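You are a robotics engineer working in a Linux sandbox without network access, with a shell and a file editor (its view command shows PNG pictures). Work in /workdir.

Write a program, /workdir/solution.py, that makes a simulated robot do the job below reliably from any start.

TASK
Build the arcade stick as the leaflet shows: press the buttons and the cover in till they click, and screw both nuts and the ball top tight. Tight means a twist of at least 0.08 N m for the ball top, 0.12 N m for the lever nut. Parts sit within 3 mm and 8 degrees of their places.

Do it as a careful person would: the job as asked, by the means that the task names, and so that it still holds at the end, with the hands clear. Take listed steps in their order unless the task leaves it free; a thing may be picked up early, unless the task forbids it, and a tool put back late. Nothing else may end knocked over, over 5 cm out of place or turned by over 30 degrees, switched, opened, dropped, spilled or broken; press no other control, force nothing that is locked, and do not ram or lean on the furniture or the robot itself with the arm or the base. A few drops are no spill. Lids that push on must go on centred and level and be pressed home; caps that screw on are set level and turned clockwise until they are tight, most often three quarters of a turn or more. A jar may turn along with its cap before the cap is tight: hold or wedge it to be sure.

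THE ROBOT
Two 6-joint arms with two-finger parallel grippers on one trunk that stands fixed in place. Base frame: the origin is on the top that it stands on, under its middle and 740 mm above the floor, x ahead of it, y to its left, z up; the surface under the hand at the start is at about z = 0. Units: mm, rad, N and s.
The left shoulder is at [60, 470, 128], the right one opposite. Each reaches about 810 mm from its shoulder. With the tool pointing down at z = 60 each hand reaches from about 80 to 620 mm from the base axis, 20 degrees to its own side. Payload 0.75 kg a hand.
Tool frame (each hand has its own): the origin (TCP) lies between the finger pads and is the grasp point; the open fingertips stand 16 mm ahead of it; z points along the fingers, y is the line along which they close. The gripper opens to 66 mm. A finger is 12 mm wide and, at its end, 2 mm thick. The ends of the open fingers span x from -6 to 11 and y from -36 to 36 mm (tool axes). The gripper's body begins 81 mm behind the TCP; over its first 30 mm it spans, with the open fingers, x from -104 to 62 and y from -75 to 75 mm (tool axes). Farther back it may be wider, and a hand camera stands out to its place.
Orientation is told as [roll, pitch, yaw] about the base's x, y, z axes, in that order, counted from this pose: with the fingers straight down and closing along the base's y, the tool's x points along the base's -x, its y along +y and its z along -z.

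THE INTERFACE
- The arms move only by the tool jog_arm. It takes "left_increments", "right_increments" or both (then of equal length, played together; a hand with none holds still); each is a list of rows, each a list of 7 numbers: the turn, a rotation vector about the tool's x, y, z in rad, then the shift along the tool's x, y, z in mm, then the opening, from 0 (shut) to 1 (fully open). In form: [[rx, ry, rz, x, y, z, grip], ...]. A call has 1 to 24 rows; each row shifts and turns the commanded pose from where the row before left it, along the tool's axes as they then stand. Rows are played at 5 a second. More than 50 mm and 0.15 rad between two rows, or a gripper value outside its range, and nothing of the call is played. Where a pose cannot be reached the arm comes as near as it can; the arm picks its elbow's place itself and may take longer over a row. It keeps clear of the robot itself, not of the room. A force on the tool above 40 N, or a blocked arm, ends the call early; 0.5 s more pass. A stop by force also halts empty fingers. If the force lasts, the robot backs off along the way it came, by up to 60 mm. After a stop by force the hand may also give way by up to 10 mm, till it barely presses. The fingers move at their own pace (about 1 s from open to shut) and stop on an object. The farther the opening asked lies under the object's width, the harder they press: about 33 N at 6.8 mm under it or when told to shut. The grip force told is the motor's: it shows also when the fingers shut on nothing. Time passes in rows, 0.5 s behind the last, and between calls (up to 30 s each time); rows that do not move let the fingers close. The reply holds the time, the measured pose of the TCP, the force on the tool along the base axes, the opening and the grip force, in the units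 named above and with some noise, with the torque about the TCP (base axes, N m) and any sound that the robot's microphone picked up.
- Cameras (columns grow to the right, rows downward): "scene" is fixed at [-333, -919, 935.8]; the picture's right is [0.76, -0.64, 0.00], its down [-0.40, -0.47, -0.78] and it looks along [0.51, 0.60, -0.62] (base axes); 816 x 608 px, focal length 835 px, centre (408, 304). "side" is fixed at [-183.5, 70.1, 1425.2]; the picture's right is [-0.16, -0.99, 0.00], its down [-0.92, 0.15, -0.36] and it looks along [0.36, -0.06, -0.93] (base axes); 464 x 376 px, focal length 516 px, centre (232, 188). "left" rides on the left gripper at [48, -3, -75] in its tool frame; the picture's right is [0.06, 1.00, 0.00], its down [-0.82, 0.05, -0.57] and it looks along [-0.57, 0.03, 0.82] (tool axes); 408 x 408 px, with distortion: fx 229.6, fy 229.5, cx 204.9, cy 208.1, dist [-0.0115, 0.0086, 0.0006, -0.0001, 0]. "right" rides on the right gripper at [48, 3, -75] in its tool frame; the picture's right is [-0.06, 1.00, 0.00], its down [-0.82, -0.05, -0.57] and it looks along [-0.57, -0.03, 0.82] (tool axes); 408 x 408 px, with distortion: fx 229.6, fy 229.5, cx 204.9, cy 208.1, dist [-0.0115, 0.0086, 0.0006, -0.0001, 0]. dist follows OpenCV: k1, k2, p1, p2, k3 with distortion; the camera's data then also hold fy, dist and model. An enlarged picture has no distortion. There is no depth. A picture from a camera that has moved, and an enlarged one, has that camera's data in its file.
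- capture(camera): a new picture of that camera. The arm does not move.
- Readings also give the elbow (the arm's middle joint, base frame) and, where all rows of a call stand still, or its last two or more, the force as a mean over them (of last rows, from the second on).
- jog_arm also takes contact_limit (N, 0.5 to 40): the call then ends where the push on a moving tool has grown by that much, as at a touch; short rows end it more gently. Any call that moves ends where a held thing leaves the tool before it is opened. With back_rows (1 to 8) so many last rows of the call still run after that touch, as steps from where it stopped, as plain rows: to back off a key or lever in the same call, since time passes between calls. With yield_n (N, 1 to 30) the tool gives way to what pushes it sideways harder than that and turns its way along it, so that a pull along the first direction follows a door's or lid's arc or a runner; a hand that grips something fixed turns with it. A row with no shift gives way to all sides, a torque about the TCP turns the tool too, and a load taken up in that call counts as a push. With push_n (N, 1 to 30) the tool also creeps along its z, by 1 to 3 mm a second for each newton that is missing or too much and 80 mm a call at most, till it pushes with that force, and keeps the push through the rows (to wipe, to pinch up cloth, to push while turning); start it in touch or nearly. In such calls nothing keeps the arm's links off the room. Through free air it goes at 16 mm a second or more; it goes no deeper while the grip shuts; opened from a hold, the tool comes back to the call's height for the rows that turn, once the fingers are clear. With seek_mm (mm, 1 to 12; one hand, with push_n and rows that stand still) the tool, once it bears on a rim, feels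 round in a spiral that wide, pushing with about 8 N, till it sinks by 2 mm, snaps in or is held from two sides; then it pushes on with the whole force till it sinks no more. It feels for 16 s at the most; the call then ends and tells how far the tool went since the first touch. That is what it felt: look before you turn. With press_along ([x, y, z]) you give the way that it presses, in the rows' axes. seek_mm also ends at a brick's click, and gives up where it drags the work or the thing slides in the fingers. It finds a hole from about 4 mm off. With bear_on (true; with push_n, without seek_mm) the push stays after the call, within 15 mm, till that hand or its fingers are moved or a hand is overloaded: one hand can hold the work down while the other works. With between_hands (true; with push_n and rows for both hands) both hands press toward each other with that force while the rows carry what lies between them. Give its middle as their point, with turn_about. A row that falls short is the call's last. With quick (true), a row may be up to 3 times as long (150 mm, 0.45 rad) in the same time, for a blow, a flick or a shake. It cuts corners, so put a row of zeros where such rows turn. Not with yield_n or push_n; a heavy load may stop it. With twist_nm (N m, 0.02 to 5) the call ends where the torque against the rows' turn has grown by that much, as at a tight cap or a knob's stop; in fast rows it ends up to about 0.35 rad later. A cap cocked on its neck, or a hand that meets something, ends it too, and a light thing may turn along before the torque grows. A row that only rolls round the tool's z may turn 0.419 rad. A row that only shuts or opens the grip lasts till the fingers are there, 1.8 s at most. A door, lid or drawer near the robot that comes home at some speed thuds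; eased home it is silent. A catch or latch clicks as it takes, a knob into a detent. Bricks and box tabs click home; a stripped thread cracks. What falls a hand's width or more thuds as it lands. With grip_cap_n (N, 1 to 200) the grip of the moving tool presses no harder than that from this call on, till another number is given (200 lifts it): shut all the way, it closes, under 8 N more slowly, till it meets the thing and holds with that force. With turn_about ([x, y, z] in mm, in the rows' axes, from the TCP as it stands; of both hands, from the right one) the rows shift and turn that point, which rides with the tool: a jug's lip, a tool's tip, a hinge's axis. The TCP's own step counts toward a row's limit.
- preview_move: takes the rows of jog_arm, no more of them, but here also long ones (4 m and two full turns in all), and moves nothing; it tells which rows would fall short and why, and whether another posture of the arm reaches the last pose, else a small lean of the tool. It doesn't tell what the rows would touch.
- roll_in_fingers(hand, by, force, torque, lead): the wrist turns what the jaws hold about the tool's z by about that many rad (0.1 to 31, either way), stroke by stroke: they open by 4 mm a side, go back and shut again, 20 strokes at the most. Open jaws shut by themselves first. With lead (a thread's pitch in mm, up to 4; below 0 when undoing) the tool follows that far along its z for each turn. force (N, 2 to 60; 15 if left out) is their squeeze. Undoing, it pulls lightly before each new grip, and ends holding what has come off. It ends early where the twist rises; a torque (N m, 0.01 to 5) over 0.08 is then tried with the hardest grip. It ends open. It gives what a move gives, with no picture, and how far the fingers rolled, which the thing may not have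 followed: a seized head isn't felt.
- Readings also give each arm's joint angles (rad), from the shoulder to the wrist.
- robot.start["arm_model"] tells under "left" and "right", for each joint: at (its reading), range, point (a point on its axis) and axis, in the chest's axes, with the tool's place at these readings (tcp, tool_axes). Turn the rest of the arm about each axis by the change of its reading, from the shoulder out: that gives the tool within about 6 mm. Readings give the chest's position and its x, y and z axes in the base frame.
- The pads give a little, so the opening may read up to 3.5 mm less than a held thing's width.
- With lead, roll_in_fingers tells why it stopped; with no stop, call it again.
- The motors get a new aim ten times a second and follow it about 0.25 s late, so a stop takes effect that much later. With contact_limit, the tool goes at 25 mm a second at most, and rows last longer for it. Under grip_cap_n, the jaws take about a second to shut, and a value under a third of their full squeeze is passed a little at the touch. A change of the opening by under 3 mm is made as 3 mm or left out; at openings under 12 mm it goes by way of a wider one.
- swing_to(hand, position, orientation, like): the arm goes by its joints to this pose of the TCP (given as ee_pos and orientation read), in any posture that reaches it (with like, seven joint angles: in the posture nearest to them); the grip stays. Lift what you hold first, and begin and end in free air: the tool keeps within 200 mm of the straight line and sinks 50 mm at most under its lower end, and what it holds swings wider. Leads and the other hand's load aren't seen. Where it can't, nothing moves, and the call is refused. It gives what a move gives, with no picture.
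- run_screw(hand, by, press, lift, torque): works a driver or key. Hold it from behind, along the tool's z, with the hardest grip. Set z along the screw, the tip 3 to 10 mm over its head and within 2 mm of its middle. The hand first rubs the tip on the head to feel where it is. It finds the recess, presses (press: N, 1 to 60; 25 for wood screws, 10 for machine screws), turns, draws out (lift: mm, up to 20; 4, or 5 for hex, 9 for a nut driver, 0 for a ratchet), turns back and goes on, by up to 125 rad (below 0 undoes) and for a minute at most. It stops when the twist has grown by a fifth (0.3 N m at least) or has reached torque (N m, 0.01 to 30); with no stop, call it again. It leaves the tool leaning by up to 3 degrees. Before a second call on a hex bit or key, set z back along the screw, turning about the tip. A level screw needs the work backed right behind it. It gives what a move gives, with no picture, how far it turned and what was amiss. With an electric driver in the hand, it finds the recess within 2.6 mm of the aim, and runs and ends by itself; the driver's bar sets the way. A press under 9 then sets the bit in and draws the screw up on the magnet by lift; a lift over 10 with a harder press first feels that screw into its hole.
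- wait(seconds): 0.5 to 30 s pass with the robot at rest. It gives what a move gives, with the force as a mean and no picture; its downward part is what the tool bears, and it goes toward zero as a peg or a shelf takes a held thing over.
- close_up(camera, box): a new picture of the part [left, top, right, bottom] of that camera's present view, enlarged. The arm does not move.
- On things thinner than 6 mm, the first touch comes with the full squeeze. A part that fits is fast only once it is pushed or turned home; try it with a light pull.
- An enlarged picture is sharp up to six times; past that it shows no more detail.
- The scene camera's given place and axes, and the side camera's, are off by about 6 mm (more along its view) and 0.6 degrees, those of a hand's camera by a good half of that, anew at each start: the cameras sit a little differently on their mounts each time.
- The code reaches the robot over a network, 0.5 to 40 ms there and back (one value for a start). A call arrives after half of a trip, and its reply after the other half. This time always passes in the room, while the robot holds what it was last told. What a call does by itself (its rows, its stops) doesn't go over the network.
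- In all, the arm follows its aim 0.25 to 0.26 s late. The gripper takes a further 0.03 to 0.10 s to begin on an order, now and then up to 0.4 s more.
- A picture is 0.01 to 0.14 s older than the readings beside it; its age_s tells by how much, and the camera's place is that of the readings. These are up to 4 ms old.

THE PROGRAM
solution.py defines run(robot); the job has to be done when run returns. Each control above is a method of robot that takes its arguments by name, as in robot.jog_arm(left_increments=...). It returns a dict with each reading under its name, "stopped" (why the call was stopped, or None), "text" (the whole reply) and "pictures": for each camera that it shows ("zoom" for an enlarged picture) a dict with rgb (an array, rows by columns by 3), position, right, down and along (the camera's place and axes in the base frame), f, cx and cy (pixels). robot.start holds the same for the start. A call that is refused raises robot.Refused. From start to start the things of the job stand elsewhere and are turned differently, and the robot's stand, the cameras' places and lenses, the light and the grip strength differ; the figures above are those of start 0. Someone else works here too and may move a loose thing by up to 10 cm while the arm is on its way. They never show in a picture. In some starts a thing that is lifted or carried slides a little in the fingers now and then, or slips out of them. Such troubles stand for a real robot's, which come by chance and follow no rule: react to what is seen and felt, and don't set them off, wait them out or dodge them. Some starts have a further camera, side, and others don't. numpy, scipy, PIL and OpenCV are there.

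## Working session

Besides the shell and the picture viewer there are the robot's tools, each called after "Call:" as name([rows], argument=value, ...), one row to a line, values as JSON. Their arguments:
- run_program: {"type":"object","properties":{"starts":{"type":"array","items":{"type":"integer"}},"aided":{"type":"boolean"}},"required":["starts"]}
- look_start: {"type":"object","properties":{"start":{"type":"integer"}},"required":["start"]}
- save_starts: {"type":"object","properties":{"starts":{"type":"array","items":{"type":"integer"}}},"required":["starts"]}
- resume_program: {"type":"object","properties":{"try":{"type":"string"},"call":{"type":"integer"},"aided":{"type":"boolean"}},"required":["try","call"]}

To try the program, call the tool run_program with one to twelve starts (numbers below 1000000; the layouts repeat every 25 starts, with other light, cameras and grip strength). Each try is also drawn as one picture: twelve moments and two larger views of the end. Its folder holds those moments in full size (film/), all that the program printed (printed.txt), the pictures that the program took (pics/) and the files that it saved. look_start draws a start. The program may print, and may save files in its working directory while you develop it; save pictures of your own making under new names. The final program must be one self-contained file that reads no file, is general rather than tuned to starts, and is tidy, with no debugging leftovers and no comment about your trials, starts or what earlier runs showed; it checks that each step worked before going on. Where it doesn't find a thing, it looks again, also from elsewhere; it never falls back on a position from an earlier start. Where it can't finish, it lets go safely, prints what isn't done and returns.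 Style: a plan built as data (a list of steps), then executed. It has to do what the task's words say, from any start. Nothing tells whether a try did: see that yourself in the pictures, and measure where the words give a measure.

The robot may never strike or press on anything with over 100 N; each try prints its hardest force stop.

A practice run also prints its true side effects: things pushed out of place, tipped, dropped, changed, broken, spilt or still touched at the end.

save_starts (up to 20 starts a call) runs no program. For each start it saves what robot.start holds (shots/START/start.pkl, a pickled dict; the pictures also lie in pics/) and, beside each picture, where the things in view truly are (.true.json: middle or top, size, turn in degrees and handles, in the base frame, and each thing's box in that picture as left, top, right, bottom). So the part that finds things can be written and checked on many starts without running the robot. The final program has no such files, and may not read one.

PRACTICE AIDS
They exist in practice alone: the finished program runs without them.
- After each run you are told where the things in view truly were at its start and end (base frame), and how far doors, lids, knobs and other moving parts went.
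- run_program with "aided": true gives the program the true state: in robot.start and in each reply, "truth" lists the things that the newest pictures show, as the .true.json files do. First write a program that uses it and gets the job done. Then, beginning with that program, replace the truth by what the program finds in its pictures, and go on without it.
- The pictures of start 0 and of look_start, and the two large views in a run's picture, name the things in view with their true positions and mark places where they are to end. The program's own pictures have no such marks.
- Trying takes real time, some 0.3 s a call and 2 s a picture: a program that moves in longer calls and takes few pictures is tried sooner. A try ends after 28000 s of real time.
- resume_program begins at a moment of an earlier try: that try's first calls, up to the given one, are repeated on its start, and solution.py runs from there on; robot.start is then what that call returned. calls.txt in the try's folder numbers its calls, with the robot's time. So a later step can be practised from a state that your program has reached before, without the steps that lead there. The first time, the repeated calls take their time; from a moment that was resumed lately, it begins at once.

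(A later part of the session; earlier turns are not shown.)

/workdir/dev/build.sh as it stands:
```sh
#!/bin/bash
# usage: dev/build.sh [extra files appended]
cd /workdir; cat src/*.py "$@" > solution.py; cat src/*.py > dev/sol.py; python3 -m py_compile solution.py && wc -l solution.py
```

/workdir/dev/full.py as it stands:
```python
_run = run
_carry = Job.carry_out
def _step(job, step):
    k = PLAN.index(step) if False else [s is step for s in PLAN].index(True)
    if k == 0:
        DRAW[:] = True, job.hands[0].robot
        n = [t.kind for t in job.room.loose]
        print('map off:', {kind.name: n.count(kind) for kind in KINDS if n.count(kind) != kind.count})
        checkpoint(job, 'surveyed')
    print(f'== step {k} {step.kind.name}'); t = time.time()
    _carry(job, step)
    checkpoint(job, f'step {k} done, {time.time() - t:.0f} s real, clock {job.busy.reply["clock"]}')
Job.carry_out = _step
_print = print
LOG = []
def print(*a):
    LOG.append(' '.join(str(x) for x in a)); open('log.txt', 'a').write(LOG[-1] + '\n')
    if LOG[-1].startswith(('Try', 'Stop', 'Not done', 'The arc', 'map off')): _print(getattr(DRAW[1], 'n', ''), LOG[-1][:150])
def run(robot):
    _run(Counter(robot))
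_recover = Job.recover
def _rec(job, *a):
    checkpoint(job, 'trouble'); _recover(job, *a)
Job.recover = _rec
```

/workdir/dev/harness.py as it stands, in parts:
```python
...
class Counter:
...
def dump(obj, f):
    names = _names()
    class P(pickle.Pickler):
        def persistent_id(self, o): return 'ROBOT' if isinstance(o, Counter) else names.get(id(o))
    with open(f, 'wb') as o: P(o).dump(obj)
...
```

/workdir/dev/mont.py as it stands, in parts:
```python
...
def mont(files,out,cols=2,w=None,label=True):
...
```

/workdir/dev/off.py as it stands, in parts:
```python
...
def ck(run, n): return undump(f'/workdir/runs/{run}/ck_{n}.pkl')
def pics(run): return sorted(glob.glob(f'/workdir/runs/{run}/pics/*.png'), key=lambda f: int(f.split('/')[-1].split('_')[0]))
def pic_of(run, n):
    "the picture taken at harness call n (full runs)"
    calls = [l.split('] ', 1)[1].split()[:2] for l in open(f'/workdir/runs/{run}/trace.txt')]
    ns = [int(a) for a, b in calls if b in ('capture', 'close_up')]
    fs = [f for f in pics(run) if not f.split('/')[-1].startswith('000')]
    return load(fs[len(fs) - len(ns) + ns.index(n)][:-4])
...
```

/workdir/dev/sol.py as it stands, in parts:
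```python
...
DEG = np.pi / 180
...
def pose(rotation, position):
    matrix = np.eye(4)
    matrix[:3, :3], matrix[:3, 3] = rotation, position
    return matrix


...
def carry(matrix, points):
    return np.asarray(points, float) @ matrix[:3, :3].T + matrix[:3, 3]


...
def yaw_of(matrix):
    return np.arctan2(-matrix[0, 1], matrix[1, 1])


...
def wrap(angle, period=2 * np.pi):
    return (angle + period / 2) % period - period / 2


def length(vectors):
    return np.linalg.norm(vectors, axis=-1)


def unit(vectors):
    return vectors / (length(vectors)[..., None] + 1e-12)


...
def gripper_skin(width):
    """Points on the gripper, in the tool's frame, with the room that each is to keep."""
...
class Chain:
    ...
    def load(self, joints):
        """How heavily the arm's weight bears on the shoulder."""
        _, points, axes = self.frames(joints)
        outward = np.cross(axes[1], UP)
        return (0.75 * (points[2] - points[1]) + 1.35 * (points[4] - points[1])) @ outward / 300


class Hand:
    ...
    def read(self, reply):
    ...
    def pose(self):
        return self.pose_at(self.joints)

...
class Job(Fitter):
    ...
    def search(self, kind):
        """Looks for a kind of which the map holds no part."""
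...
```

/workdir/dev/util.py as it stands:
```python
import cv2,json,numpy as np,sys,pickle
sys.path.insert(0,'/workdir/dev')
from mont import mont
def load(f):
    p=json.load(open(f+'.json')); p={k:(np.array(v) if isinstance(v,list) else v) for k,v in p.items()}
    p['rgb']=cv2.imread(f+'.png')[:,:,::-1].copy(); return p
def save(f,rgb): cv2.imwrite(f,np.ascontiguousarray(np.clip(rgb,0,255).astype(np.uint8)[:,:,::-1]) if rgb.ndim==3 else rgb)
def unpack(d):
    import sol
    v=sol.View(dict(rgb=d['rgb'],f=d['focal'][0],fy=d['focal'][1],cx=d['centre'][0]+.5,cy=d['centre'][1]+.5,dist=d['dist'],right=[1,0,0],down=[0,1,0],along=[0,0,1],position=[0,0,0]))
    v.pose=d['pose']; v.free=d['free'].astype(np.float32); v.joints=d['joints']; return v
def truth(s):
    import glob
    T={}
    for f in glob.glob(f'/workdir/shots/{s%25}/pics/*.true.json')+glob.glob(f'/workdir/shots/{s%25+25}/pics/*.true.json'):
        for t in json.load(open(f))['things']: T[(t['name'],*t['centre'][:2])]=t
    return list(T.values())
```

```bash
cd /workdir && dev/build.sh dev/harness.py dev/dbg.py dev/full.py; cat > /tmp/a.py <<'EOF'
exec(open('/workdir/dev/off.py').read())
import re,collections
D=[]
for s in (0,1,2): D+=pickle.load(open(f'/workdir/runs/037_start{s}/probe.pkl','rb'))
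why=collections.Counter(); B=[]
for o in D:
    m=re.search(r'\(row (\d+): ([^;]*); short by ([\d.]+)',o['text'])
    why[m[2] if m else None]+=1
    o['row']=int(m[1]) if m else None; o['why']=m[2] if m else None; o['short']=float(m[3]) if m else 0
print(why)
pickle.dump(D,open('/tmp/probe.pkl','wb'))
for trunk in (False,True):
  for p in (0,12,22,32,40,-12,-22,-30,-45):
    print('trunk',trunk,'pitch',p)
    for z in (12,20,30,45,70,100,150):
        L=[]
        for o in D:
            if o['trunk']==trunk and abs(o['pitch']/DEG-p)<1 and o['z']==z and o['why'] and 'body' in o['why'] and o['row']>4:
                c=np.zeros(2) if trunk else np.array([60,-470])
                r=length(o['poses'][o['row']-1][:2,3]-c)+o['short']
                L.append((round(wrap(o['yaw']-o['b'])/DEG),round(r),round(o['b']/DEG)))
        if p==0 or (z==20 and not trunk): print('  z',z,' '.join(f'{a}:{r}({b})' for a,r,b in sorted(L)[::max(1,len(L)//16)]))
EOF
python3 /tmp/a.py
```

```text
2013 solution.py
Counter({"the arm would meet the robot's body": 3307, None: 335, 'the arm is stretched': 40, 'joint 6 at its end (1 is at the shoulder)': 36, "the arm can't take that pose from this posture": 16, 'joint 5 at its end (1 is at the shoulder)': 16})
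trunk False pitch 0
  z 12 -120:181(79) -99:182(6) -76:192(-12) -60:178(60) -52:177(61) -34:168(33) -18:163(6) 6:166(56) 17:156(11) 31:167(21) 45:176(-31) 60:181(19) 72:189(99) 79:183(56) 90:179(37) 96:179(25) 112:176(81)
  z 20 -119:181(43) -98:180(-34) -77:173(60) -52:163(84) -45:168(100) -42:174(-7) -29:165(58) -10:146(44) 6:134(50) 28:162(103) 39:164(48) 51:170(-5) 63:176(6) 69:177(14) 86:181(-19) 105:182(37) 126:180(-13)
  z 30 -125:176(90) -109:176(11) -87:168(72) -75:179(-17) -66:171(2) -54:178(-8) -42:174(-9) -28:163(-20) -13:149(49) 2:134(73) 10:139(74) 23:158(20) 33:162(77) 51:177(8) 64:176(-5) 75:174(9) 86:174(14) 102:180(-21) 113:184(-33)
  z 45 -125:175(41) -111:179(25) -92:165(80) -83:177(-29) -65:175(19) -51:168(5) -37:150(89) -27:152(10) -11:136(12) 2:127(39) 18:146(13) 23:153(81) 50:172(26) 57:177(100) 83:165(75) 110:182(-32) 121:174(-3)
  z 70 -126:160(91) -107:167(-21) -86:163(50) -78:163(52) -57:160(21) -33:149(65) -2:128(46) 9:132(99) 23:135(66) 32:138(62) 41:156(92) 48:157(44) 58:162(45) 71:167(-18) 79:161(13) 106:154(77) 118:162(-4)
  z 100 -119:145(40) -104:151(103) -95:151(100) -81:151(99) -73:155(-30) -54:148(-3) -39:140(4) -23:137(-20) -9:130(-25) 9:128(10) 26:137(12) 43:141(83) 54:147(90) 63:148(-10) 76:148(12) 89:145(3) 115:152(-18)
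  z 150 
trunk False pitch 12
  z 20 -116:171(88) -106:169(85) -104:173(91) -87:179(-26) -77:176(54) -60:172(73) -54:183(18) -32:176(52) -12:189(96) 10:181(6) 15:186(94) 29:181(-3) 50:184(-17) 83:179(57) 106:180(39) 112:175(16) 119:163(78)
trunk False pitch 22
  z 20 -124:165(33) -106:172(95) -94:176(48) -79:196(102) -68:185(68) -60:198(96) -55:190(86) -29:191(25) 2:205(52) 15:206(43) 41:188(-18) 51:196(-13) 56:202(-22) 74:193(70) 91:181(70) 101:173(-5) 114:164(16) 119:170(-11)
trunk False pitch 32
  z 20 -120:154(-19) -113:155(68) -110:169(33) -75:191(47) -75:195(-23) -72:194(-9) -62:208(43) -56:198(74) -56:201(-1) -55:212(25) -53:198(72) -44:205(96) 1:212(102) 16:210(62) 22:201(20) 41:193(65) 45:210(-21) 59:203(96) 59:210(-16) 62:199(73) 68:206(50) 70:200(69) 86:186(-28) 98:173(-3) 107:172(-13) 112:169(41) 122:157(73) 125:155(-34)
trunk False pitch 40
  z 20 -104:166(48) -98:172(72) -92:183(24) -73:190(62) -48:221(-17) -20:211(-22) 14:209(97) 24:206(78) 36:210(60) 46:212(3) 47:217(13) 63:213(61) 64:212(54) 66:211(-14) 79:193(74) 91:184(57) 99:173(12) 115:151(83)
trunk False pitch -12
  z 20 -113:187(43) -96:177(24) -93:169(77) -90:179(-28) -79:176(99) -42:157(81) -36:155(-34) -22:146(44) -4:124(31) 5:132(20) 19:143(17) 34:154(-7) 59:171(87) 60:177(28) 70:174(99) 95:180(27) 106:186(31) 125:189(37)
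trunk False pitch -22
  z 20 -119:204(-31) -109:200(31) -102:188(97) -81:177(-5) -66:163(9) -66:174(-32) -48:145(96) -46:160(64) -38:146(30) -30:132(94) -26:132(88) -23:135(75) -6:124(65) 23:134(78) 32:146(6) 51:154(-16) 60:170(14) 60:170(101) 63:173(-34) 65:160(62) 70:165(78) 70:173(-23) 87:182(87) 100:193(40) 102:184(58) 117:203(-20) 121:204(-19) 122:206(36) 124:204(31)
trunk False pitch -30
  z 20 -110:203(36) -109:202(-33) -105:201(49) -83:176(-17) -80:169(15) -71:168(0) -61:166(-26) -54:151(22) 2:118(-9) 18:130(-3) 26:125(60) 36:138(-19) 38:132(57) 40:150(25) 45:143(64) 49:155(7) 56:153(50) 57:160(92) 76:168(-12) 88:177(37) 93:186(-3) 96:191(-34) 98:187(-23) 112:199(51) 118:196(71)
trunk False pitch -45
  z 20 -124:220(30) -117:208(26) -111:204(-29) -107:192(86) -69:157(77) -59:148(19) -40:144(65) -18:129(-1) -3:121(-12) -2:114(86) 3:115(-28) 11:125(21) 24:122(64) 36:142(0) 47:151(-34) 57:149(54) 73:161(-4) 85:174(77) 96:191(21) 101:194(98) 118:207(70)
trunk True pitch 0
  z 12 -179:124(-20) -148:105(-80) -100:111(-59) -89:109(-79) -14:90(-25) 14:92(-21) 30:85(-9) 37:91(4) 42:98(-6) 72:115(-27) 83:110(4) 88:109(-46) 92:111(-63) 94:111(-66) 115:115(-52) 122:112(-71) 146:91(-9) 154:81(-54) 162:117(-7)
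  z 20 -171:123(2) -159:109(-11) -157:123(-74) -134:101(-44) -108:110(-82) -29:82(7) 17:87(-41) 28:81(-64) 35:89(-30) 47:99(-23) 66:109(-55) 76:111(-82) 104:110(-74) 111:110(-40) 120:108(-59) 136:98(-37) 164:114(-59)
  z 30 -170:118(1) -163:123(-51) -157:107(-23) -54:101(8) -5:79(11) 11:83(-34) 20:78(-14) 52:98(-47) 61:104(-15) 73:105(-50) 80:104(5) 95:103(-71) 116:103(-82) 132:94(-3) 141:89(8) 166:113(-37) 178:125(-59)
  z 45 -171:127(-73) -156:120(-67) -142:86(-62) -116:96(-64) -73:98(-83) -20:69(11) 4:72(11) 17:70(-15) 41:86(-18) 56:96(-83) 71:98(7) 77:98(-71) 84:96(-71) 96:96(-83) 119:98(-6) 126:92(-47) 166:111(-7) 179:113(1)
  z 70 -171:107(-23) -169:104(9) -161:125(-79) -150:64(-8) -149:95(-44) -144:79(-41) -132:75(-42) -132:77(-74) -120:87(-63) -117:85(-81) -51:78(7) -4:65(-8) 13:65(-36) 15:61(9) 19:64(-27) 26:67(-46) 38:63(-29) 47:73(-54) 82:85(-43) 92:84(-16) 95:85(-11) 113:86(-15) 129:76(-25) 138:79(-83) 144:69(-77) 146:59(-57) 157:59(-79) 168:101(-26) 174:113(-78) 176:111(-53)
  z 100 -176:96(-12) -176:115(-78) -154:80(-14) 28:63(-58) 37:64(-67) 47:61(-60) 54:67(-37) 68:73(-53) 81:75(-45) 86:79(-60) 106:81(-62) 126:70(-45) 137:57(-30) 159:57(-76) 168:56(-84) 172:92(-32) 178:95(8)
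  z 150 -175:82(-31) -169:100(-67) -168:81(-25) -166:101(-65) -166:104(-69) -158:82(-26) -150:78(-32) -148:90(-53) -134:83(-64) -127:64(-60) -122:56(-61) -120:54(-63) 59:57(-85) 72:54(-29) 75:56(-52) 78:60(-60) 104:55(-21) 108:54(-10) 109:75(-74) 110:68(-65) 179:80(-33)
trunk True pitch 12
trunk True pitch 22
trunk True pitch 32
trunk True pitch 40
trunk True pitch -12
trunk True pitch -22
trunk True pitch -30
trunk True pitch -45
```

```bash
cd /workdir && cat > /tmp/a.py <<'EOF'
exec(open('/workdir/dev/off.py').read())
D=pickle.load(open('/tmp/probe.pkl','rb'))
for trunk in (False,True):
    c=np.zeros(2) if trunk else np.array([60,-470.])
    P=[];M=[]
    for o in D:
        if o['trunk']==trunk and o['why'] and 'body' in o['why'] and o['row']>4:
            p=o['poses'][o['row']-1].copy(); p[:2,3]+=o['short']*unit(p[:2,3]-c)-c
            if abs(o['pitch'])>41*DEG and o['z']<15: continue
            sk=gripper_skin(66*o['grip']); P.append(carry(p,sk[:,:3])); M.append((o['yaw']-o['b'],o['pitch'],o['z'],o['b'],o['grip']))
    P=np.array(P); M=np.array(M); rr=length(P[...,:2]); zz=P[...,2]
    def dist(v):
        R,H=v[:2]; return (np.hypot(np.maximum(rr-R,0),np.maximum(zz-H,0))+np.minimum(np.maximum(rr-R,zz-H),0)).min(1)-v[2]
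    for v0 in ([60,60,30],[20,40,70],[80,90,10]):
        s=least_squares(dist,v0,loss='soft_l1',f_scale=3); d=dist(s.x)
        print(trunk,len(P),s.x,np.percentile(d,[0,2,10,50,90,98,100]))
    k=np.argsort(-d)[:12]; print(np.c_[wrap(M[k,0])/DEG,M[k,1]/DEG,M[k,2],M[k,3]/DEG,M[k,4],d[k]])
    k=np.argsort(d)[:8]; print(np.c_[wrap(M[k,0])/DEG,M[k,1]/DEG,M[k,2],M[k,3]/DEG,M[k,4],d[k]])
EOF
python3 /tmp/a.py
```

```text
False 2391 [37.15 61.71 76.01] [-35.22 -21.81 -12.44  -0.    14.56  22.7   30.47]
False 2391 [37.15 61.71 76.01] [-35.22 -21.81 -12.44  -0.    14.56  22.7   30.47]
False 2391 [ 529.88  546.83 -426.09] [-33.91 -21.13 -11.87  -0.32  12.62  17.02  30.8 ]
[[-50.11 -45.    45.    39.69   0.4   30.8 ]
 [ 43.86 -45.    45.    40.73   0.4   27.5 ]
 [ 34.9  -45.    70.    31.03   0.4   26.55]
 [-57.81 -45.    45.   -27.93   0.4   26.53]
 [ 50.78 -45.    70.    22.58   0.6   25.65]
 [ 47.38 -45.    20.   -33.52   0.4   24.99]
 [ 30.36 -45.    70.    19.19   0.4   23.94]
 [-42.2  -30.    45.   -18.21   0.6   22.98]
 [-52.39 -45.    70.    11.95   0.4   22.74]
 [ 47.33 -45.    30.    46.47   0.4   22.67]
 [122.57  40.    70.   -13.45   0.6   22.46]
 [-29.7  -45.    45.    29.29   0.4   21.96]]
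[[ -7.92  40.    70.    37.05   1.   -33.91]
 [-11.04  40.    70.    74.57   1.   -32.84]
 [-31.86 -45.   100.    62.54   1.   -31.36]
 [-72.46 -45.   100.    39.59   1.   -31.36]
 [  3.24  22.    45.    93.19   1.   -31.28]
 [ -1.06  40.    70.     6.13   0.6  -31.02]
 [ 12.81  22.    45.    -1.59   0.6  -29.24]
 [-18.69  40.    70.     0.79   1.   -28.67]]
True 863 [ 194.35  239.77 -146.15] [-29.16 -18.37 -12.29  -0.61  38.4   45.87  77.96]
True 863 [-1798426.3   -497309.08  1865972.25] [-22.3  -14.67 -10.02   0.07  12.54  21.69  32.47]
True 863 [140.79 186.21 -92.59] [-29.16 -18.37 -12.29  -0.61  38.4   45.87  77.96]
[[-177.2   -22.    150.    -63.05    0.4    77.96]
 [-160.99  -30.    150.    -65.63    0.6    74.52]
 [-172.87  -12.    150.    -73.81    0.4    72.03]
 [-176.69  -22.    150.    -33.81    0.6    69.46]
 [ 175.98  -22.    150.    -30.29    1.     69.46]
 [ 174.62  -22.    150.    -20.38    0.6    68.82]
 [-165.86  -22.    100.    -70.8     0.4    52.51]
 [-173.38  -22.    100.    -29.83    0.6    52.51]
 [ 172.89  -22.    100.    -45.87    0.4    50.88]
 [-167.35  -22.    100.    -23.81    0.6    50.51]
 [ 169.74  -22.    100.      3.82    0.4    50.42]
 [-176.23    0.    100.    -77.58    0.6    48.9 ]]
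[[ -15.18   40.     30.    -27.82    0.4   -29.16]
 [-142.21  -45.     20.    -31.36    0.4   -25.53]
 [ -23.46   32.     30.     -3.62    1.    -24.38]
 [ -11.79   22.     12.     12.08    0.6   -21.93]
 [  33.5    40.     12.     26.33    0.6   -21.48]
 [ 139.55  -30.     12.      6.54    0.4   -20.23]
 [  13.84   22.     12.      9.21    0.4   -20.19]
 [ 124.83  -22.     12.    -12.96    0.4   -19.78]]
```

```bash
cd /workdir; sed -n '/== step 1/,$p' runs/036_start56/log.txt | head -30; grep -E "\] (11[0-9]|12[0-2]) " runs/036_start56/trace.txt | cut -c1-250; cat > /tmp/a.py <<'EOF'
exec(open('/workdir/dev/off.py').read())
job=ck('036_start56',120)
for t in job.room.loose: print(t.kind.name,t.place,round(yaw_of(t.pose)/DEG),round(t.score,2))
print(job.room.case[:3,3],[t.pose[:3,3] for t in job.room.trays])
fs=pics('036_start56')[-4:]+sorted(glob.glob('/workdir/runs/036_start56/film/*.png'))[-2:]
mont([cv2.resize(cv2.imread(f),(600,600 if 'film' not in f else 450)) for f in fs],'/workdir/v/m.jpg',3)
EOF
python3 /tmp/a.py
```

```text
== step 1 cover
107   grasp left [220.72 233.58   4.  ] 1.64 62 0.0 True
109     raw [ 0.02 -0.01  2.34] 197 303
109   found [219.3  233.44   5.64] [220.72 233.58   4.  ] 0.97
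111     raw [-0.16  0.28 -0.76] 206 302
113   width 48.9 [-0.31 -0.4   0.63] [0.4, -2.5, 13.0]
114     tipped  [-0.83  0.26 -0.56] [ 0.05  3.   -0.41] 137 199
114     in hand [-0.13 -0.56  0.98] [ 0.    0.   -0.46] 149 208 w 48.9
114   held [ 3.46 -0.11 22.02]
Trying again: the left hand stopped in row 17 (left hand): the held thing left the tool; the commanded pose is now the measured one
[ck 116] trouble
Trying again: no cover is within reach
[ck 120] trouble
Trying again: no cover is within reach
[ck 121] trouble
Trying again: no cover is within reach
[ck 122] trouble
Trying again: no cover is within reach
[ck 123] trouble
Trying again: no cover is within reach
[ck 124] trouble
Trying again: no cover is within reach
[ck 125] trouble
Trying again: no cover is within reach
[ck 126] trouble
Stopped: the cover could not be fitted
Not done: cover, white button, white button, white button, red button, red button, yellow button, yellow button, green button, green button, blue button, blue button, lever unit, nut, nut, sleeve, dust disc, ball top
[0.4+1.5s c=182.6] 110 jog_arm left rows=6 p=[228.9, 229.0, 51.9] F=[0.9, -1.8, 2.3] w=61.9 g=0.0 stop=None ["left joints allow a turn about the tool's z of: [2.793, -3.142]"]
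[0.0+0.4s c=None] 111 close_up {'camera': 'left', 'box': [84, 10, 324, 250]}
[0.1+1.5s c=184.6] 112 jog_arm left rows=7 p=[226.9, 226.8, 25.6] F=[2.4, -0.5, 2.3] w=61.9 g=0.1 stop=None ["left joints allow a turn about the tool's z of: [2.793, -3.142]"]
[0.0+2.1s c=186.0] 113 jog_arm left rows=1 p=[226.9, 226.8, 25.4] F=[0.4, -2.5, 13.0] w=48.9 g=32.6 stop=None ["left joints allow a turn about the tool's z of: [2.793, -3.142]"]
[0.0+0.3s c=None] 114 close_up {'camera': 'left', 'box': [84, 10, 324, 250]}
[0.5+3.2s c=188.4] 115 jog_arm left rows=7 p=[229.4, 226.4, 70.7] F=[0.1, 0.0, -4.6] w=48.9 g=33.2 stop=None ["left joints allow a turn about the tool's z of: [2.793, -3.142]"]
[0.2+5.8s c=192.8] 116 jog_arm left rows=24 p=[271.3, 166.7, 120.8] F=[-0.6, 0.5, 1.2] w=0.0 g=25.8 stop=stopped in row 17 (left hand): the held thing left the tool; the commanded pose is now the measured one ["left joints allow a turn about the tool
[0.0+0.7s c=194.0] 117 jog_arm left rows=1 p=[271.6, 167.0, 120.8] F=[-0.9, -0.5, -0.3] w=29.9 g=0.0 stop=None ["left joints allow a turn about the tool's z of: [3.84, -2.094]"]
[0.0+0.5s c=194.7] 118 swing_to left rows=0 p=[271.5, 167.1, 120.8] F=[-0.6, -1.0, -0.2] w=29.9 g=0.1 stop=None []
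[0.0+2.4s c=197.7] 119 jog_arm left rows=12 p=[250.5, 201.1, 233.2] F=[-0.3, 0.1, -2.4] w=66.0 g=0.0 stop=None ["left joints allow a turn about the tool's z of: [2.967, -2.967]"]
[0.0+0.5s c=None] 120 close_up {'camera': 'left', 'box': [95, 19, 309, 233]}
[1.0+1.3s c=199.4] 121 jog_arm left rows=1 p=[250.6, 200.9, 234.1] F=[1.2, 0.0, -2.7] w=66.0 g=0.1 stop=None ["left joints allow a turn about the tool's z of: [2.967, -2.967]"]
[0.3+0.9s c=200.4] 122 jog_arm left rows=1 p=[250.7, 200.9, 234.5] F=[1.7, -0.4, -3.1] w=66.0 g=0.0 stop=None ["left joints allow a turn about the tool's z of: [2.967, -2.967]"]
yellow button [ 92.89 -82.41   0.  ] 0 0.82
blue button [  50.95 -317.74    0.  ] 0 0.87
green button [ 340.89 -311.69    4.  ] 0 0.86
green button [ 542.29 -266.83    0.  ] 0 0.8
white button [ 278.69 -249.62    4.  ] 0 0.82
yellow button [ 201.75 -327.33    4.  ] 0 0.87
white button [ 305.55 -468.02    0.  ] 0 0.76
white button [ 214.05 -461.19    0.  ] 0 0.71
red button [ 278.33 -311.89    4.  ] 0 0.85
red button [ 408.46 -457.63    0.  ] 0 0.86
blue button [ 348.61 -387.84    4.  ] 0 0.84
ball top [ 30.99 293.77   0.  ] 0 0.73
sleeve [154.04 284.91   0.  ] 0 0.92
nut [410.59 189.47   4.  ] 0 0.87
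dust disc [369.33 274.36   4.  ] 0 0.86
lever unit [539.4  275.88   0.  ] 99 0.84
cover [246.11 156.56   0.  ] 176 0.69
nut [360.83 214.89   4.  ] 0 0.93
[264.12 -16.86  50.  ] [array([311.36, 288.77,   0.  ]), array([ 309.85, -312.1 ,    0.  ])]
```

View /workdir/v/m.jpg

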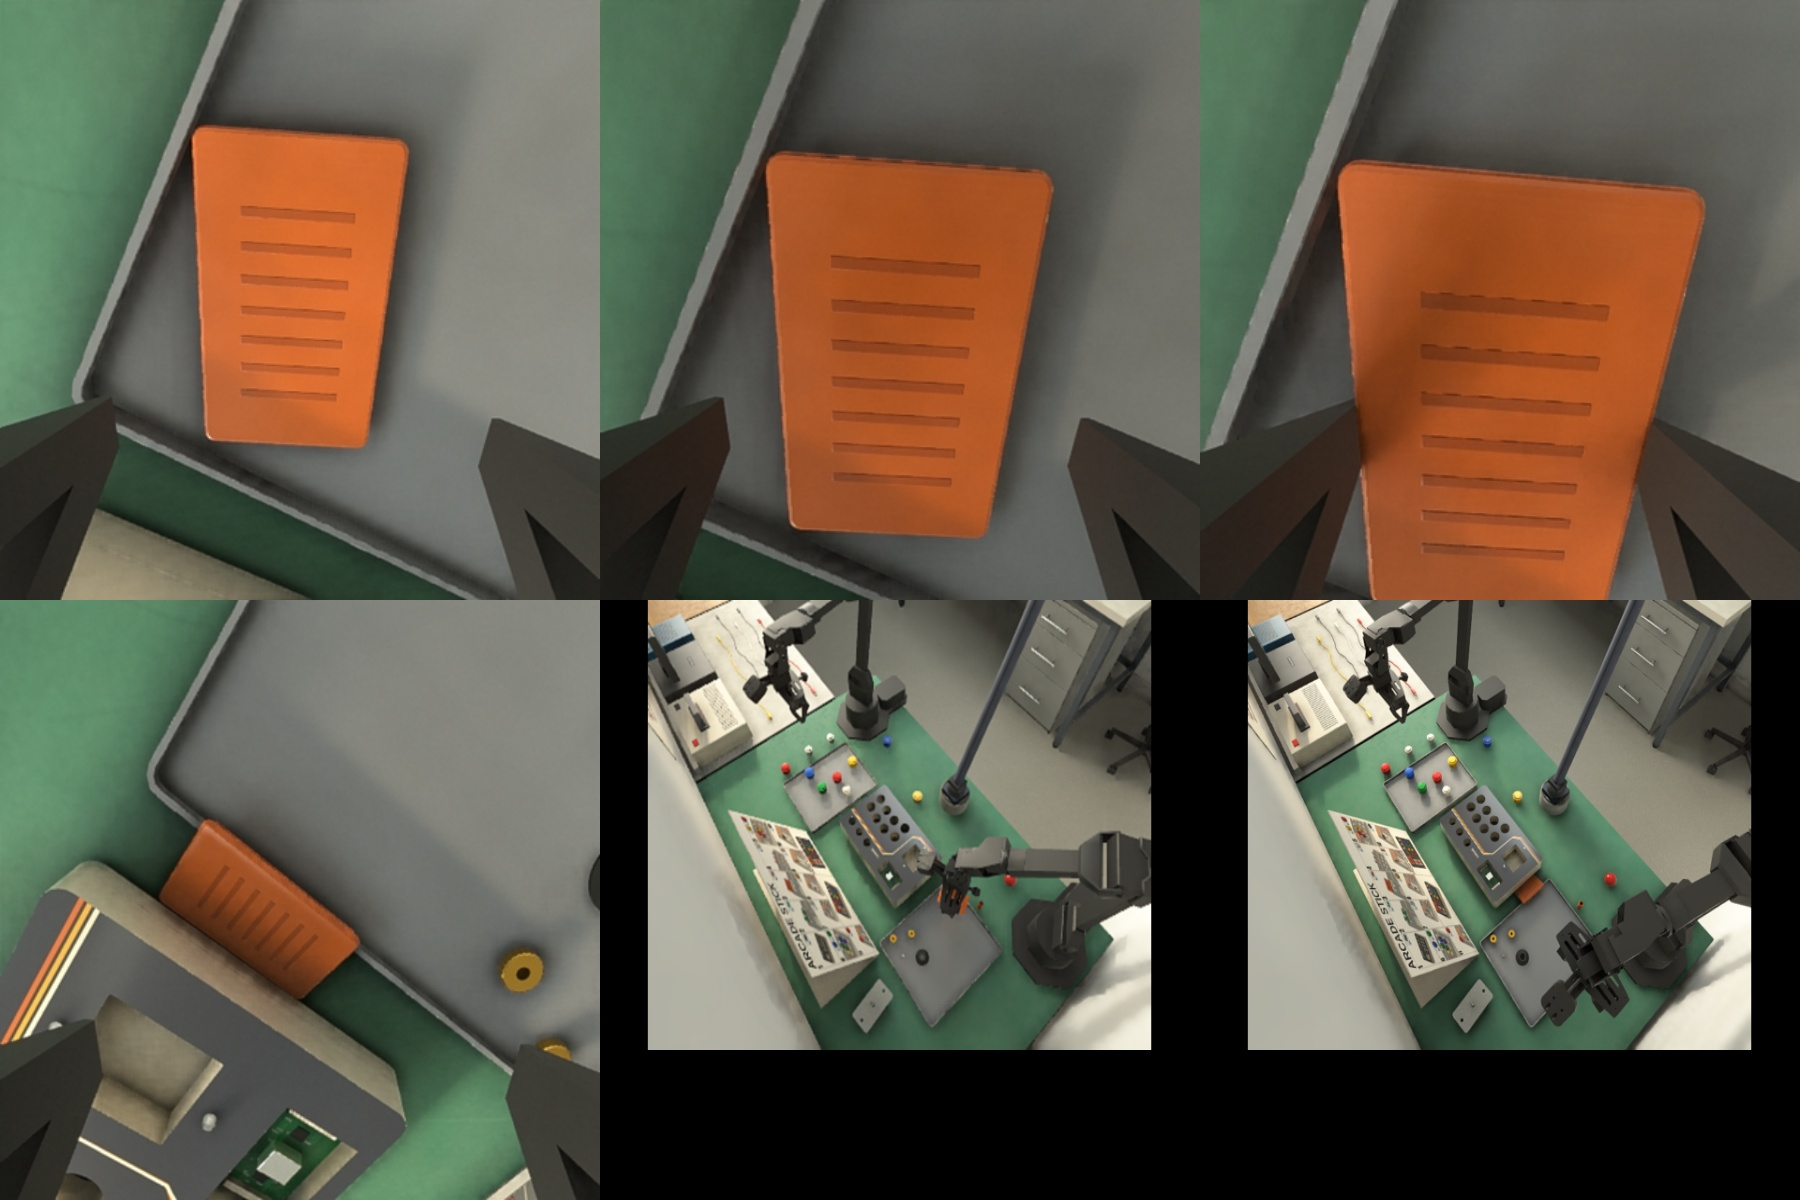

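```bash
cd /workdir && python3 - <<'EOF'
import re,glob,numpy as np
for f in sorted(glob.glob('/workdir/runs/03[456]*/log.txt')):
    step=None; last=None; out=[]; n=0
    for l in open(f):
        if l.startswith('=='): step=l.split(maxsplit=3)[3].strip()
        if ' width ' in l: last=None; n+=1
        if ' held ' in l:
            v=np.array(re.findall(r'-?\d+\.\d*',l.split('held')[1]),float)
            if last is not None and np.linalg.norm(v-last)>0.8: out.append((l.split()[0],step,(v-last).round(1).tolist()))
            last=v
    print(f.split('/')[-2],n,'picks',out)
EOF
sed -n '/== step 15/,$p' runs/036_start61/log.txt | head -75; grep -E "\] (52[0-9]) " runs/036_start53/trace.txt | cut -c1-200; grep -E "^5(1[5-9]|2[0-9]|3[0-5]) " runs/036_start53/log.txt
```

```text
034_start2 19 picks [('105', 'encoder board', [-1.1, 0.1, -0.6])]
035_start60 15 picks []
035_start65 19 picks [('240', 'white button', [-0.4, 0.0, 3.2]), ('391', 'yellow button', [-0.7, -0.3, 0.6]), ('772', 'ball top', [0.3, -0.3, 1.0])]
036_start53 19 picks []
036_start54 19 picks []
== step 15 nut
591   grasp left [444.92 388.1    4.  ] 7.58 32 0.0 True
595     raw [-0.03  0.01 -0.81] 137 266
595   found [444.61 387.16   3.79] [444.92 388.1    4.  ] 0.85
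597     raw [ 0.17 -0.12 -0.68] 169 266
599   width 20.8 [ 0.12 -0.36 -0.76] [-0.5, 0.8, 7.5]
600     tipped  [-1.62 -1.26  0.99] [-0.33  1.95  0.  ] 161 196
600     in hand [-1.21 -1.24 -0.89] [-0.  0. -0.] 162 195 w 20.8
600   held [ 2.56 -1.43 18.84]
Trying again: the nut is not between the fingers
[ck 603] trouble
655   grasp left [493.15 283.81   0.  ] 9.15 32 32.0 True
657     raw [ 0.37 -0.05  1.48] 187 287
657   found [493.06 284.01   0.67] [493.15 283.81   0.  ] 0.85
659     raw [-1.9   0.28  2.02] 192 293
661   width 17.8 [ 2.53  0.31 -0.43] [-5.6, 2.2, 2.3]
662     tipped  [3.49 0.19 0.75] [-2.64 -6.98 -0.01] 128 176
662     in hand [-3.22  1.06  1.14] [-2.64 -6.98 -0.01] 128 176 w 17.8
662   held [ 7.43  0.21 20.47]
666     tipped  [ 0.48 -0.14  0.06] [-0.72 -1.54  0.  ] 126 175
666     in hand [ 0.01 -0.01 -0.69] [-0. -0. -0.] 115 175 w 17.8
666   held [ 7.27  0.23 20.15]
667     case [-0.76 -0.08 -0.03] [ 0.08  0.08 -0.72] 245 308
669     case [ 0.25  0.55 -0.6 ] [0.04 0.1  0.12] 137 173
669   off [-0.4   0.1   2.09]
670   touch [-0.94  1.76  1.06] [1.1, -2.8, 2.5]
671   turned [ 1.38 -0.17 -1.44] [4.2, -5.0, -2.1]
672   pulled [-0.22  0.09  2.05] [0.8, -1.8, -3.2]
673   pulled [-0.21  0.09  2.35] [1.2, -1.0, -1.2]
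674   pulled [-2.1   3.26  6.31] [0.8, 0.8, -3.0]
677     tipped  [ 0.89 -0.21 -0.57] [-0.77 -2.35 -0.08] 123 170
677     in hand [ 0.12 -0.04 -0.33] [ 0. -0. -0.] 113 173 w 17.5
677   held [ 7.27  0.21 20.09]
678     case [-0.09 -0.57 -0.13] [ 0.15  0.06 -0.18] 253 320
680     case [-0.1   0.36 -0.52] [0.07 0.15 0.26] 136 177
680   off [-0.85 -0.22  2.97]
682     case [ 0.26  0.2  -0.58] [0.04 0.12 0.08] 129 174
682   off [-0.62  0.54  2.65]
684     case [ 0.13 -0.11 -0.5 ] [ 0.06  0.11 -0.1 ] 126 174
684   off [-0.55  0.36  2.63]
685   touch [-0.68  2.01 -0.18] [1.7, 0.3, 2.4]
686   turned [ 1.41 -0.73 -1.08] [3.7, -3.6, -0.3]
687   pulled [-0.17  0.38  2.42] [1.2, 0.3, -3.3]
688   pulled [-0.66  0.71  3.92] [0.3, 0.9, -2.9]
689   pulled [-0.85  0.34  7.24] [-0.3, -0.6, -2.9]
692     tipped  [ 0.77 -0.16 -0.51] [-0.85 -2.06 -0.09] 118 171
692     in hand [ 0.12  0.03 -0.28] [-0.   -0.01 -0.  ] 105 173 w 17.5
692   held [ 7.28  0.25 20.04]
693     case [-0.16 -0.27 -0.44] [ 0.12  0.06 -0.21] 258 319
695     case [ 0.05  0.21 -0.73] [0.07 0.1  0.11] 131 169
695   off [ 0.1  -0.33  2.23]
696   touch [-0.81  2.54  1.08] [0.9, -1.4, 1.0]
697   turned [ 1.35  0.49 -1.02] [1.1, -5.1, -1.0]
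698   pulled [0.14 0.78 2.02] [1.3, -1.5, -4.6]
699   pulled [-0.08  0.31  4.04] [1.3, -0.7, -3.5]
700   pulled [-0.36  0.92  8.18] [0.7, -0.4, -3.6]
703     tipped  [ 0.2  -0.08 -0.14] [-1.65 -0.53 -0.  ] 120 170
703     in hand [ 0.14  0.04 -0.25] [-0.   -0.01 -0.  ] 111 172 w 17.5
703   held [ 7.32  0.3  20.  ]
704     case [-0.12 -0.32 -0.25] [ 0.14  0.08 -0.1 ] 259 320
706     case [-0.04  0.43 -0.4 ] [0.09 0.07 0.19] 138 185
706   off [-0.4  -0.66  3.98]
708     case [ 0.24  0.01 -0.49] [0.12 0.12 0.03] 132 177
708   off [-1.23  2.01  1.96]
710     case [-0.12 -0.05 -0.64] [0.08 0.12 0.07] 130 170
710   off [-0.64  1.04  1.32]
712     case [-0.26 -0.26 -0.34] [ 0.1   0.12 -0.05] 145 193
712   off [-0.62  0.44  4.21]
713   touch [-0.82  2.38  2.93] [-0.9, 1.2, 10.0]
714   turned [ 1.83 -0.73 -0.56] [3.1, -8.1, -2.7]
715   pulled [-0.13  0.88  2.92] [-0.4, 0.2, -4.3]
716   pulled [-0.75  0.52  3.31] [-0.6, 2.6, -1.2]
717   pulled [-0.85  1.32  6.73] [0.1, 0.3, -4.2]
720     tipped  [ 1.32 -0.47 -0.98] [-1.23 -2.9  -0.1 ] 121 171
720     in hand [ 0.1  -0.1  -0.24] [ 0. -0.  0.] 109 173 w 17.5
[0.2+6.5s c=798.6] 520 jog_arm left rows=24 p=[273.6, 80.0, 107.0] F=[-2.1, 5.6, -0.8] w=17.7 g=32.8 stop=None ["left joints allow a turn about the tool's z of: [5.236, -0.698]"]
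[0.0+1.1s c=799.5] 521 jog_arm left rows=2 p=[269.0, 75.4, 109.3] F=[-2.2, 4.7, -0.6] w=17.7 g=32.6 stop=None ["left joints allow a turn about the tool's z of: [5.411, -0.524]"]
[0.0+0.3s c=None] 522 close_up {'camera': 'left', 'box': [84, 10, 324, 250]}
[0.3+0.6s c=None] 523 capture {'camera': 'left'}
[0.1+2.0s c=801.9] 524 jog_arm left rows=7 p=[268.4, 75.7, 80.6] F=[0.1, -1.7, 1.7] w=17.7 g=32.7 stop=None ["left joints allow a turn about the tool's z of: [5.411, -0.524]"]
[0.0+0.3s c=None] 525 capture {'camera': 'left'}
[0.1+2.5s c=803.5] 526 jog_arm left rows=7 p=[267.8, 77.2, 76.6] F=[1.0, -1.5, 0.1] w=17.7 g=32.3 stop=stopped in row 6 (left hand): the force on the tool passed its limit at 40 N (the readings are fr
[0.0+2.7s c=805.5] 527 jog_arm left rows=7 p=[269.2, 74.8, 137.5] F=[0.0, -0.9, -3.6] w=17.7 g=33.4 stop=None ["left joints allow a turn about the tool's z of: [5.411, -0.524]", 'stops so far: 1, the 
[0.2+1.0s c=806.4] 528 swing_to left rows=0 p=[269.6, 74.4, 137.9] F=[0.8, 1.4, -1.7] w=17.7 g=33.2 stop=None ['stops so far: 1, the hardest at 40 N']
[0.0+1.8s c=808.1] 529 jog_arm left rows=6 p=[268.9, 74.8, 107.1] F=[0.1, -0.7, 2.0] w=17.7 g=33.2 stop=None ["left joints allow a turn about the tool's z of: [5.411, -0.524]", 'stops so far: 1, the h
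515     raw [ 0.59 -0.21 -1.53] 193 266
517   width 17.7 [-0.08 -0.11 -1.4 ] [1.1, -1.5, 9.3]
518     tipped  [-0.11  0.05  0.44] [-0.05 -0.65  0.  ] 137 150
518     in hand [ 0.27 -0.11 -0.6 ] [-0.   -0.01  0.  ] 139 149 w 17.7
518   held [ 3.48 -0.02 18.91]
522     tipped  [ 0.03 -0.04  0.11] [-0.84 -0.23 -0.  ] 129 148
522     in hand [ 0.22  0.06 -0.4 ] [-0.01 -0.   -0.  ] 126 148 w 17.7
522   held [ 3.52  0.04 18.85]
523     case [ 0.05 -0.49 -0.12] [ 0.28  0.   -0.37] 335 453
525     case [-0.12 -0.52 -0.01] [ 0.27 -0.01 -0.2 ] 206 284
525   off [-0.3   0.45  3.14]
530     tipped  [-0.36  0.22  0.13] [-1.39  0.04  0.  ] 129 150
530     in hand [ 0.71  0.07 -0.42] [-0.01 -0.   -0.  ] 119 150 w 17.7
530   held [ 4.03  0.11 18.8 ]
531     case [-0.45 -0.3  -0.24] [ 0.29 -0.02  0.57] 329 442
533     case [-0.24 -0.31 -0.22] [ 0.32  0.04 -0.21] 217 277
533   off [-0.27 -0.61  2.73]
535     case [ 0.24 -0.16 -0.19] [ 0.37  0.01 -0.02] 225 294
535   off [ 1.54 -1.27  5.2 ]Traceback (most recent call last):
  File "<stdin>", line 9, in <module>
ValueError: operands could not be broadcast together with shapes (0,) (3,) 
```

```bash
cd /workdir && grep -E "\] (59[0-9]|60[0-9]) " runs/036_start61/trace.txt | cut -c1-130; cat > /tmp/a.py <<'EOF'
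exec(open('/workdir/dev/off.py').read())
run='036_start61'
ims=[cv2.resize(cv2.imread(f'/workdir/runs/{run}/o{n:04d}.jpg'),(500,500)) for n in (595,597,600,659,662,669)]
ims+=[cv2.resize(pic_of(run,n)['rgb'][:,:,::-1],(500,500)) for n in (607,609)]
mont(ims,'/workdir/v/m.jpg',4)
EOF
python3 /tmp/a.py;  python3 - <<'EOF'
import re,glob,numpy as np
for f in sorted(glob.glob('/workdir/runs/036_start[56][68149]/log.txt')):
    step=None; last=None; out=[]; n=0
    for l in open(f):
        if l.startswith('=='): step=l.split(maxsplit=3)[3].strip()
        if ' width ' in l: last=None; n+=1
        if '  held [' in l:
            v=np.array(re.findall(r'-?\d+\.\d*',l.split('held')[1]),float)
            if last is not None and np.linalg.norm(v-last)>0.8: out.append((l.split()[0],step,(v-last).round(1).tolist()))
            last=v
    print(f.split('/')[-2],n,'picks',out)
EOF
```

```text
[0.0+1.3s c=943.0] 590 jog_arm left rows=2 p=[291.2, 132.9, 75.0] F=[0.5, -1.7, -1.2] w=27.5 g=0.0 stop=None ["left joints allow a
[0.0+1.3s c=945.0] 591 jog_arm left rows=7 p=[291.4, 130.6, 109.3] F=[-0.7, 0.1, -3.3] w=27.5 g=0.1 stop=None ["left joints allow 
[2.7+2.1s c=948.4] 592 swing_to left rows=0 p=[291.7, 129.2, 111.0] F=[1.8, -1.7, 0.9] w=27.5 g=0.1 stop=None []
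[0.1+3.3s c=953.7] 593 jog_arm left rows=24 p=[431.0, 353.6, 95.4] F=[5.4, -1.6, 0.4] w=66.0 g=0.0 stop=None ["left joints allow a
[0.0+0.9s c=955.0] 594 jog_arm left rows=4 p=[437.5, 388.8, 94.2] F=[3.6, -1.7, 0.0] w=66.0 g=0.2 stop=None ["left joints allow a 
[0.0+0.3s c=None] 595 close_up {'camera': 'left', 'box': [84, 10, 324, 250]}
[0.3+1.5s c=957.2] 596 jog_arm left rows=7 p=[438.1, 389.5, 49.4] F=[0.7, -0.4, 1.7] w=32.0 g=0.0 stop=None ["left joints allow a 
[0.0+0.3s c=None] 597 close_up {'camera': 'left', 'box': [84, 10, 324, 250]}
[0.0+1.3s c=959.1] 598 jog_arm left rows=7 p=[438.9, 388.6, 23.2] F=[2.0, -0.7, 0.5] w=32.0 g=0.1 stop=None ["left joints allow a 
[0.0+7.9s c=964.6] 599 jog_arm left rows=1 p=[438.9, 387.8, 22.5] F=[-0.5, 0.8, 7.5] w=20.8 g=32.9 stop=None ["left joints allow a
[0.0+0.3s c=None] 600 close_up {'camera': 'left', 'box': [84, 10, 324, 250]}
[0.4+3.8s c=966.9] 601 jog_arm left rows=7 p=[438.5, 389.4, 63.1] F=[-0.9, -0.2, -6.0] w=21.5 g=32.9 stop=None ["left joints allow
[0.4+7.3s c=972.7] 602 jog_arm left rows=24 p=[356.3, 236.4, 151.0] F=[4.5, -3.0, 1.7] w=0.0 g=25.6 stop=None ["left joints allow 
[0.0+3.6s c=978.0] 603 jog_arm left rows=24 p=[208.6, 136.2, 108.6] F=[1.0, -1.0, 2.8] w=0.0 g=26.1 stop=None ["left joints allow 
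[0.0+0.8s c=979.1] 604 jog_arm left rows=1 p=[208.3, 136.4, 107.4] F=[-0.7, -0.6, 2.4] w=30.0 g=0.0 stop=None ["left joints allow 
[0.1+3.5s c=984.5] 605 jog_arm left rows=24 p=[190.5, 173.5, 229.3] F=[0.5, -0.6, -2.2] w=66.0 g=0.1 stop=None ["left joints allow
[0.0+0.6s c=985.4] 606 jog_arm left rows=2 p=[189.8, 174.7, 234.5] F=[-1.0, 1.1, -3.0] w=66.0 g=0.1 stop=None ["left joints allow 
[0.0+0.3s c=None] 607 close_up {'camera': 'left', 'box': [94, 9, 316, 231]}
[0.6+3.3s c=990.2] 608 jog_arm left rows=19 p=[171.5, 121.8, 233.7] F=[-1.5, 5.2, -3.0] w=66.0 g=0.1 stop=None ["left joints allow
[0.0+0.4s c=None] 609 close_up {'camera': 'left', 'box': [93, 7, 317, 231]}
036_start54 19 picks []
036_start56 2 picks []
036_start58 4 picks []
036_start59 0 picks []
036_start61 17 picks [('123', 'cover', [0.1, -0.1, -0.9]), ('509', 'lever unit', [-4.6, -0.1, -1.1]), ('1350', 'nut', [0.6, 0.2, -0.7])]
036_start64 0 picks []
```

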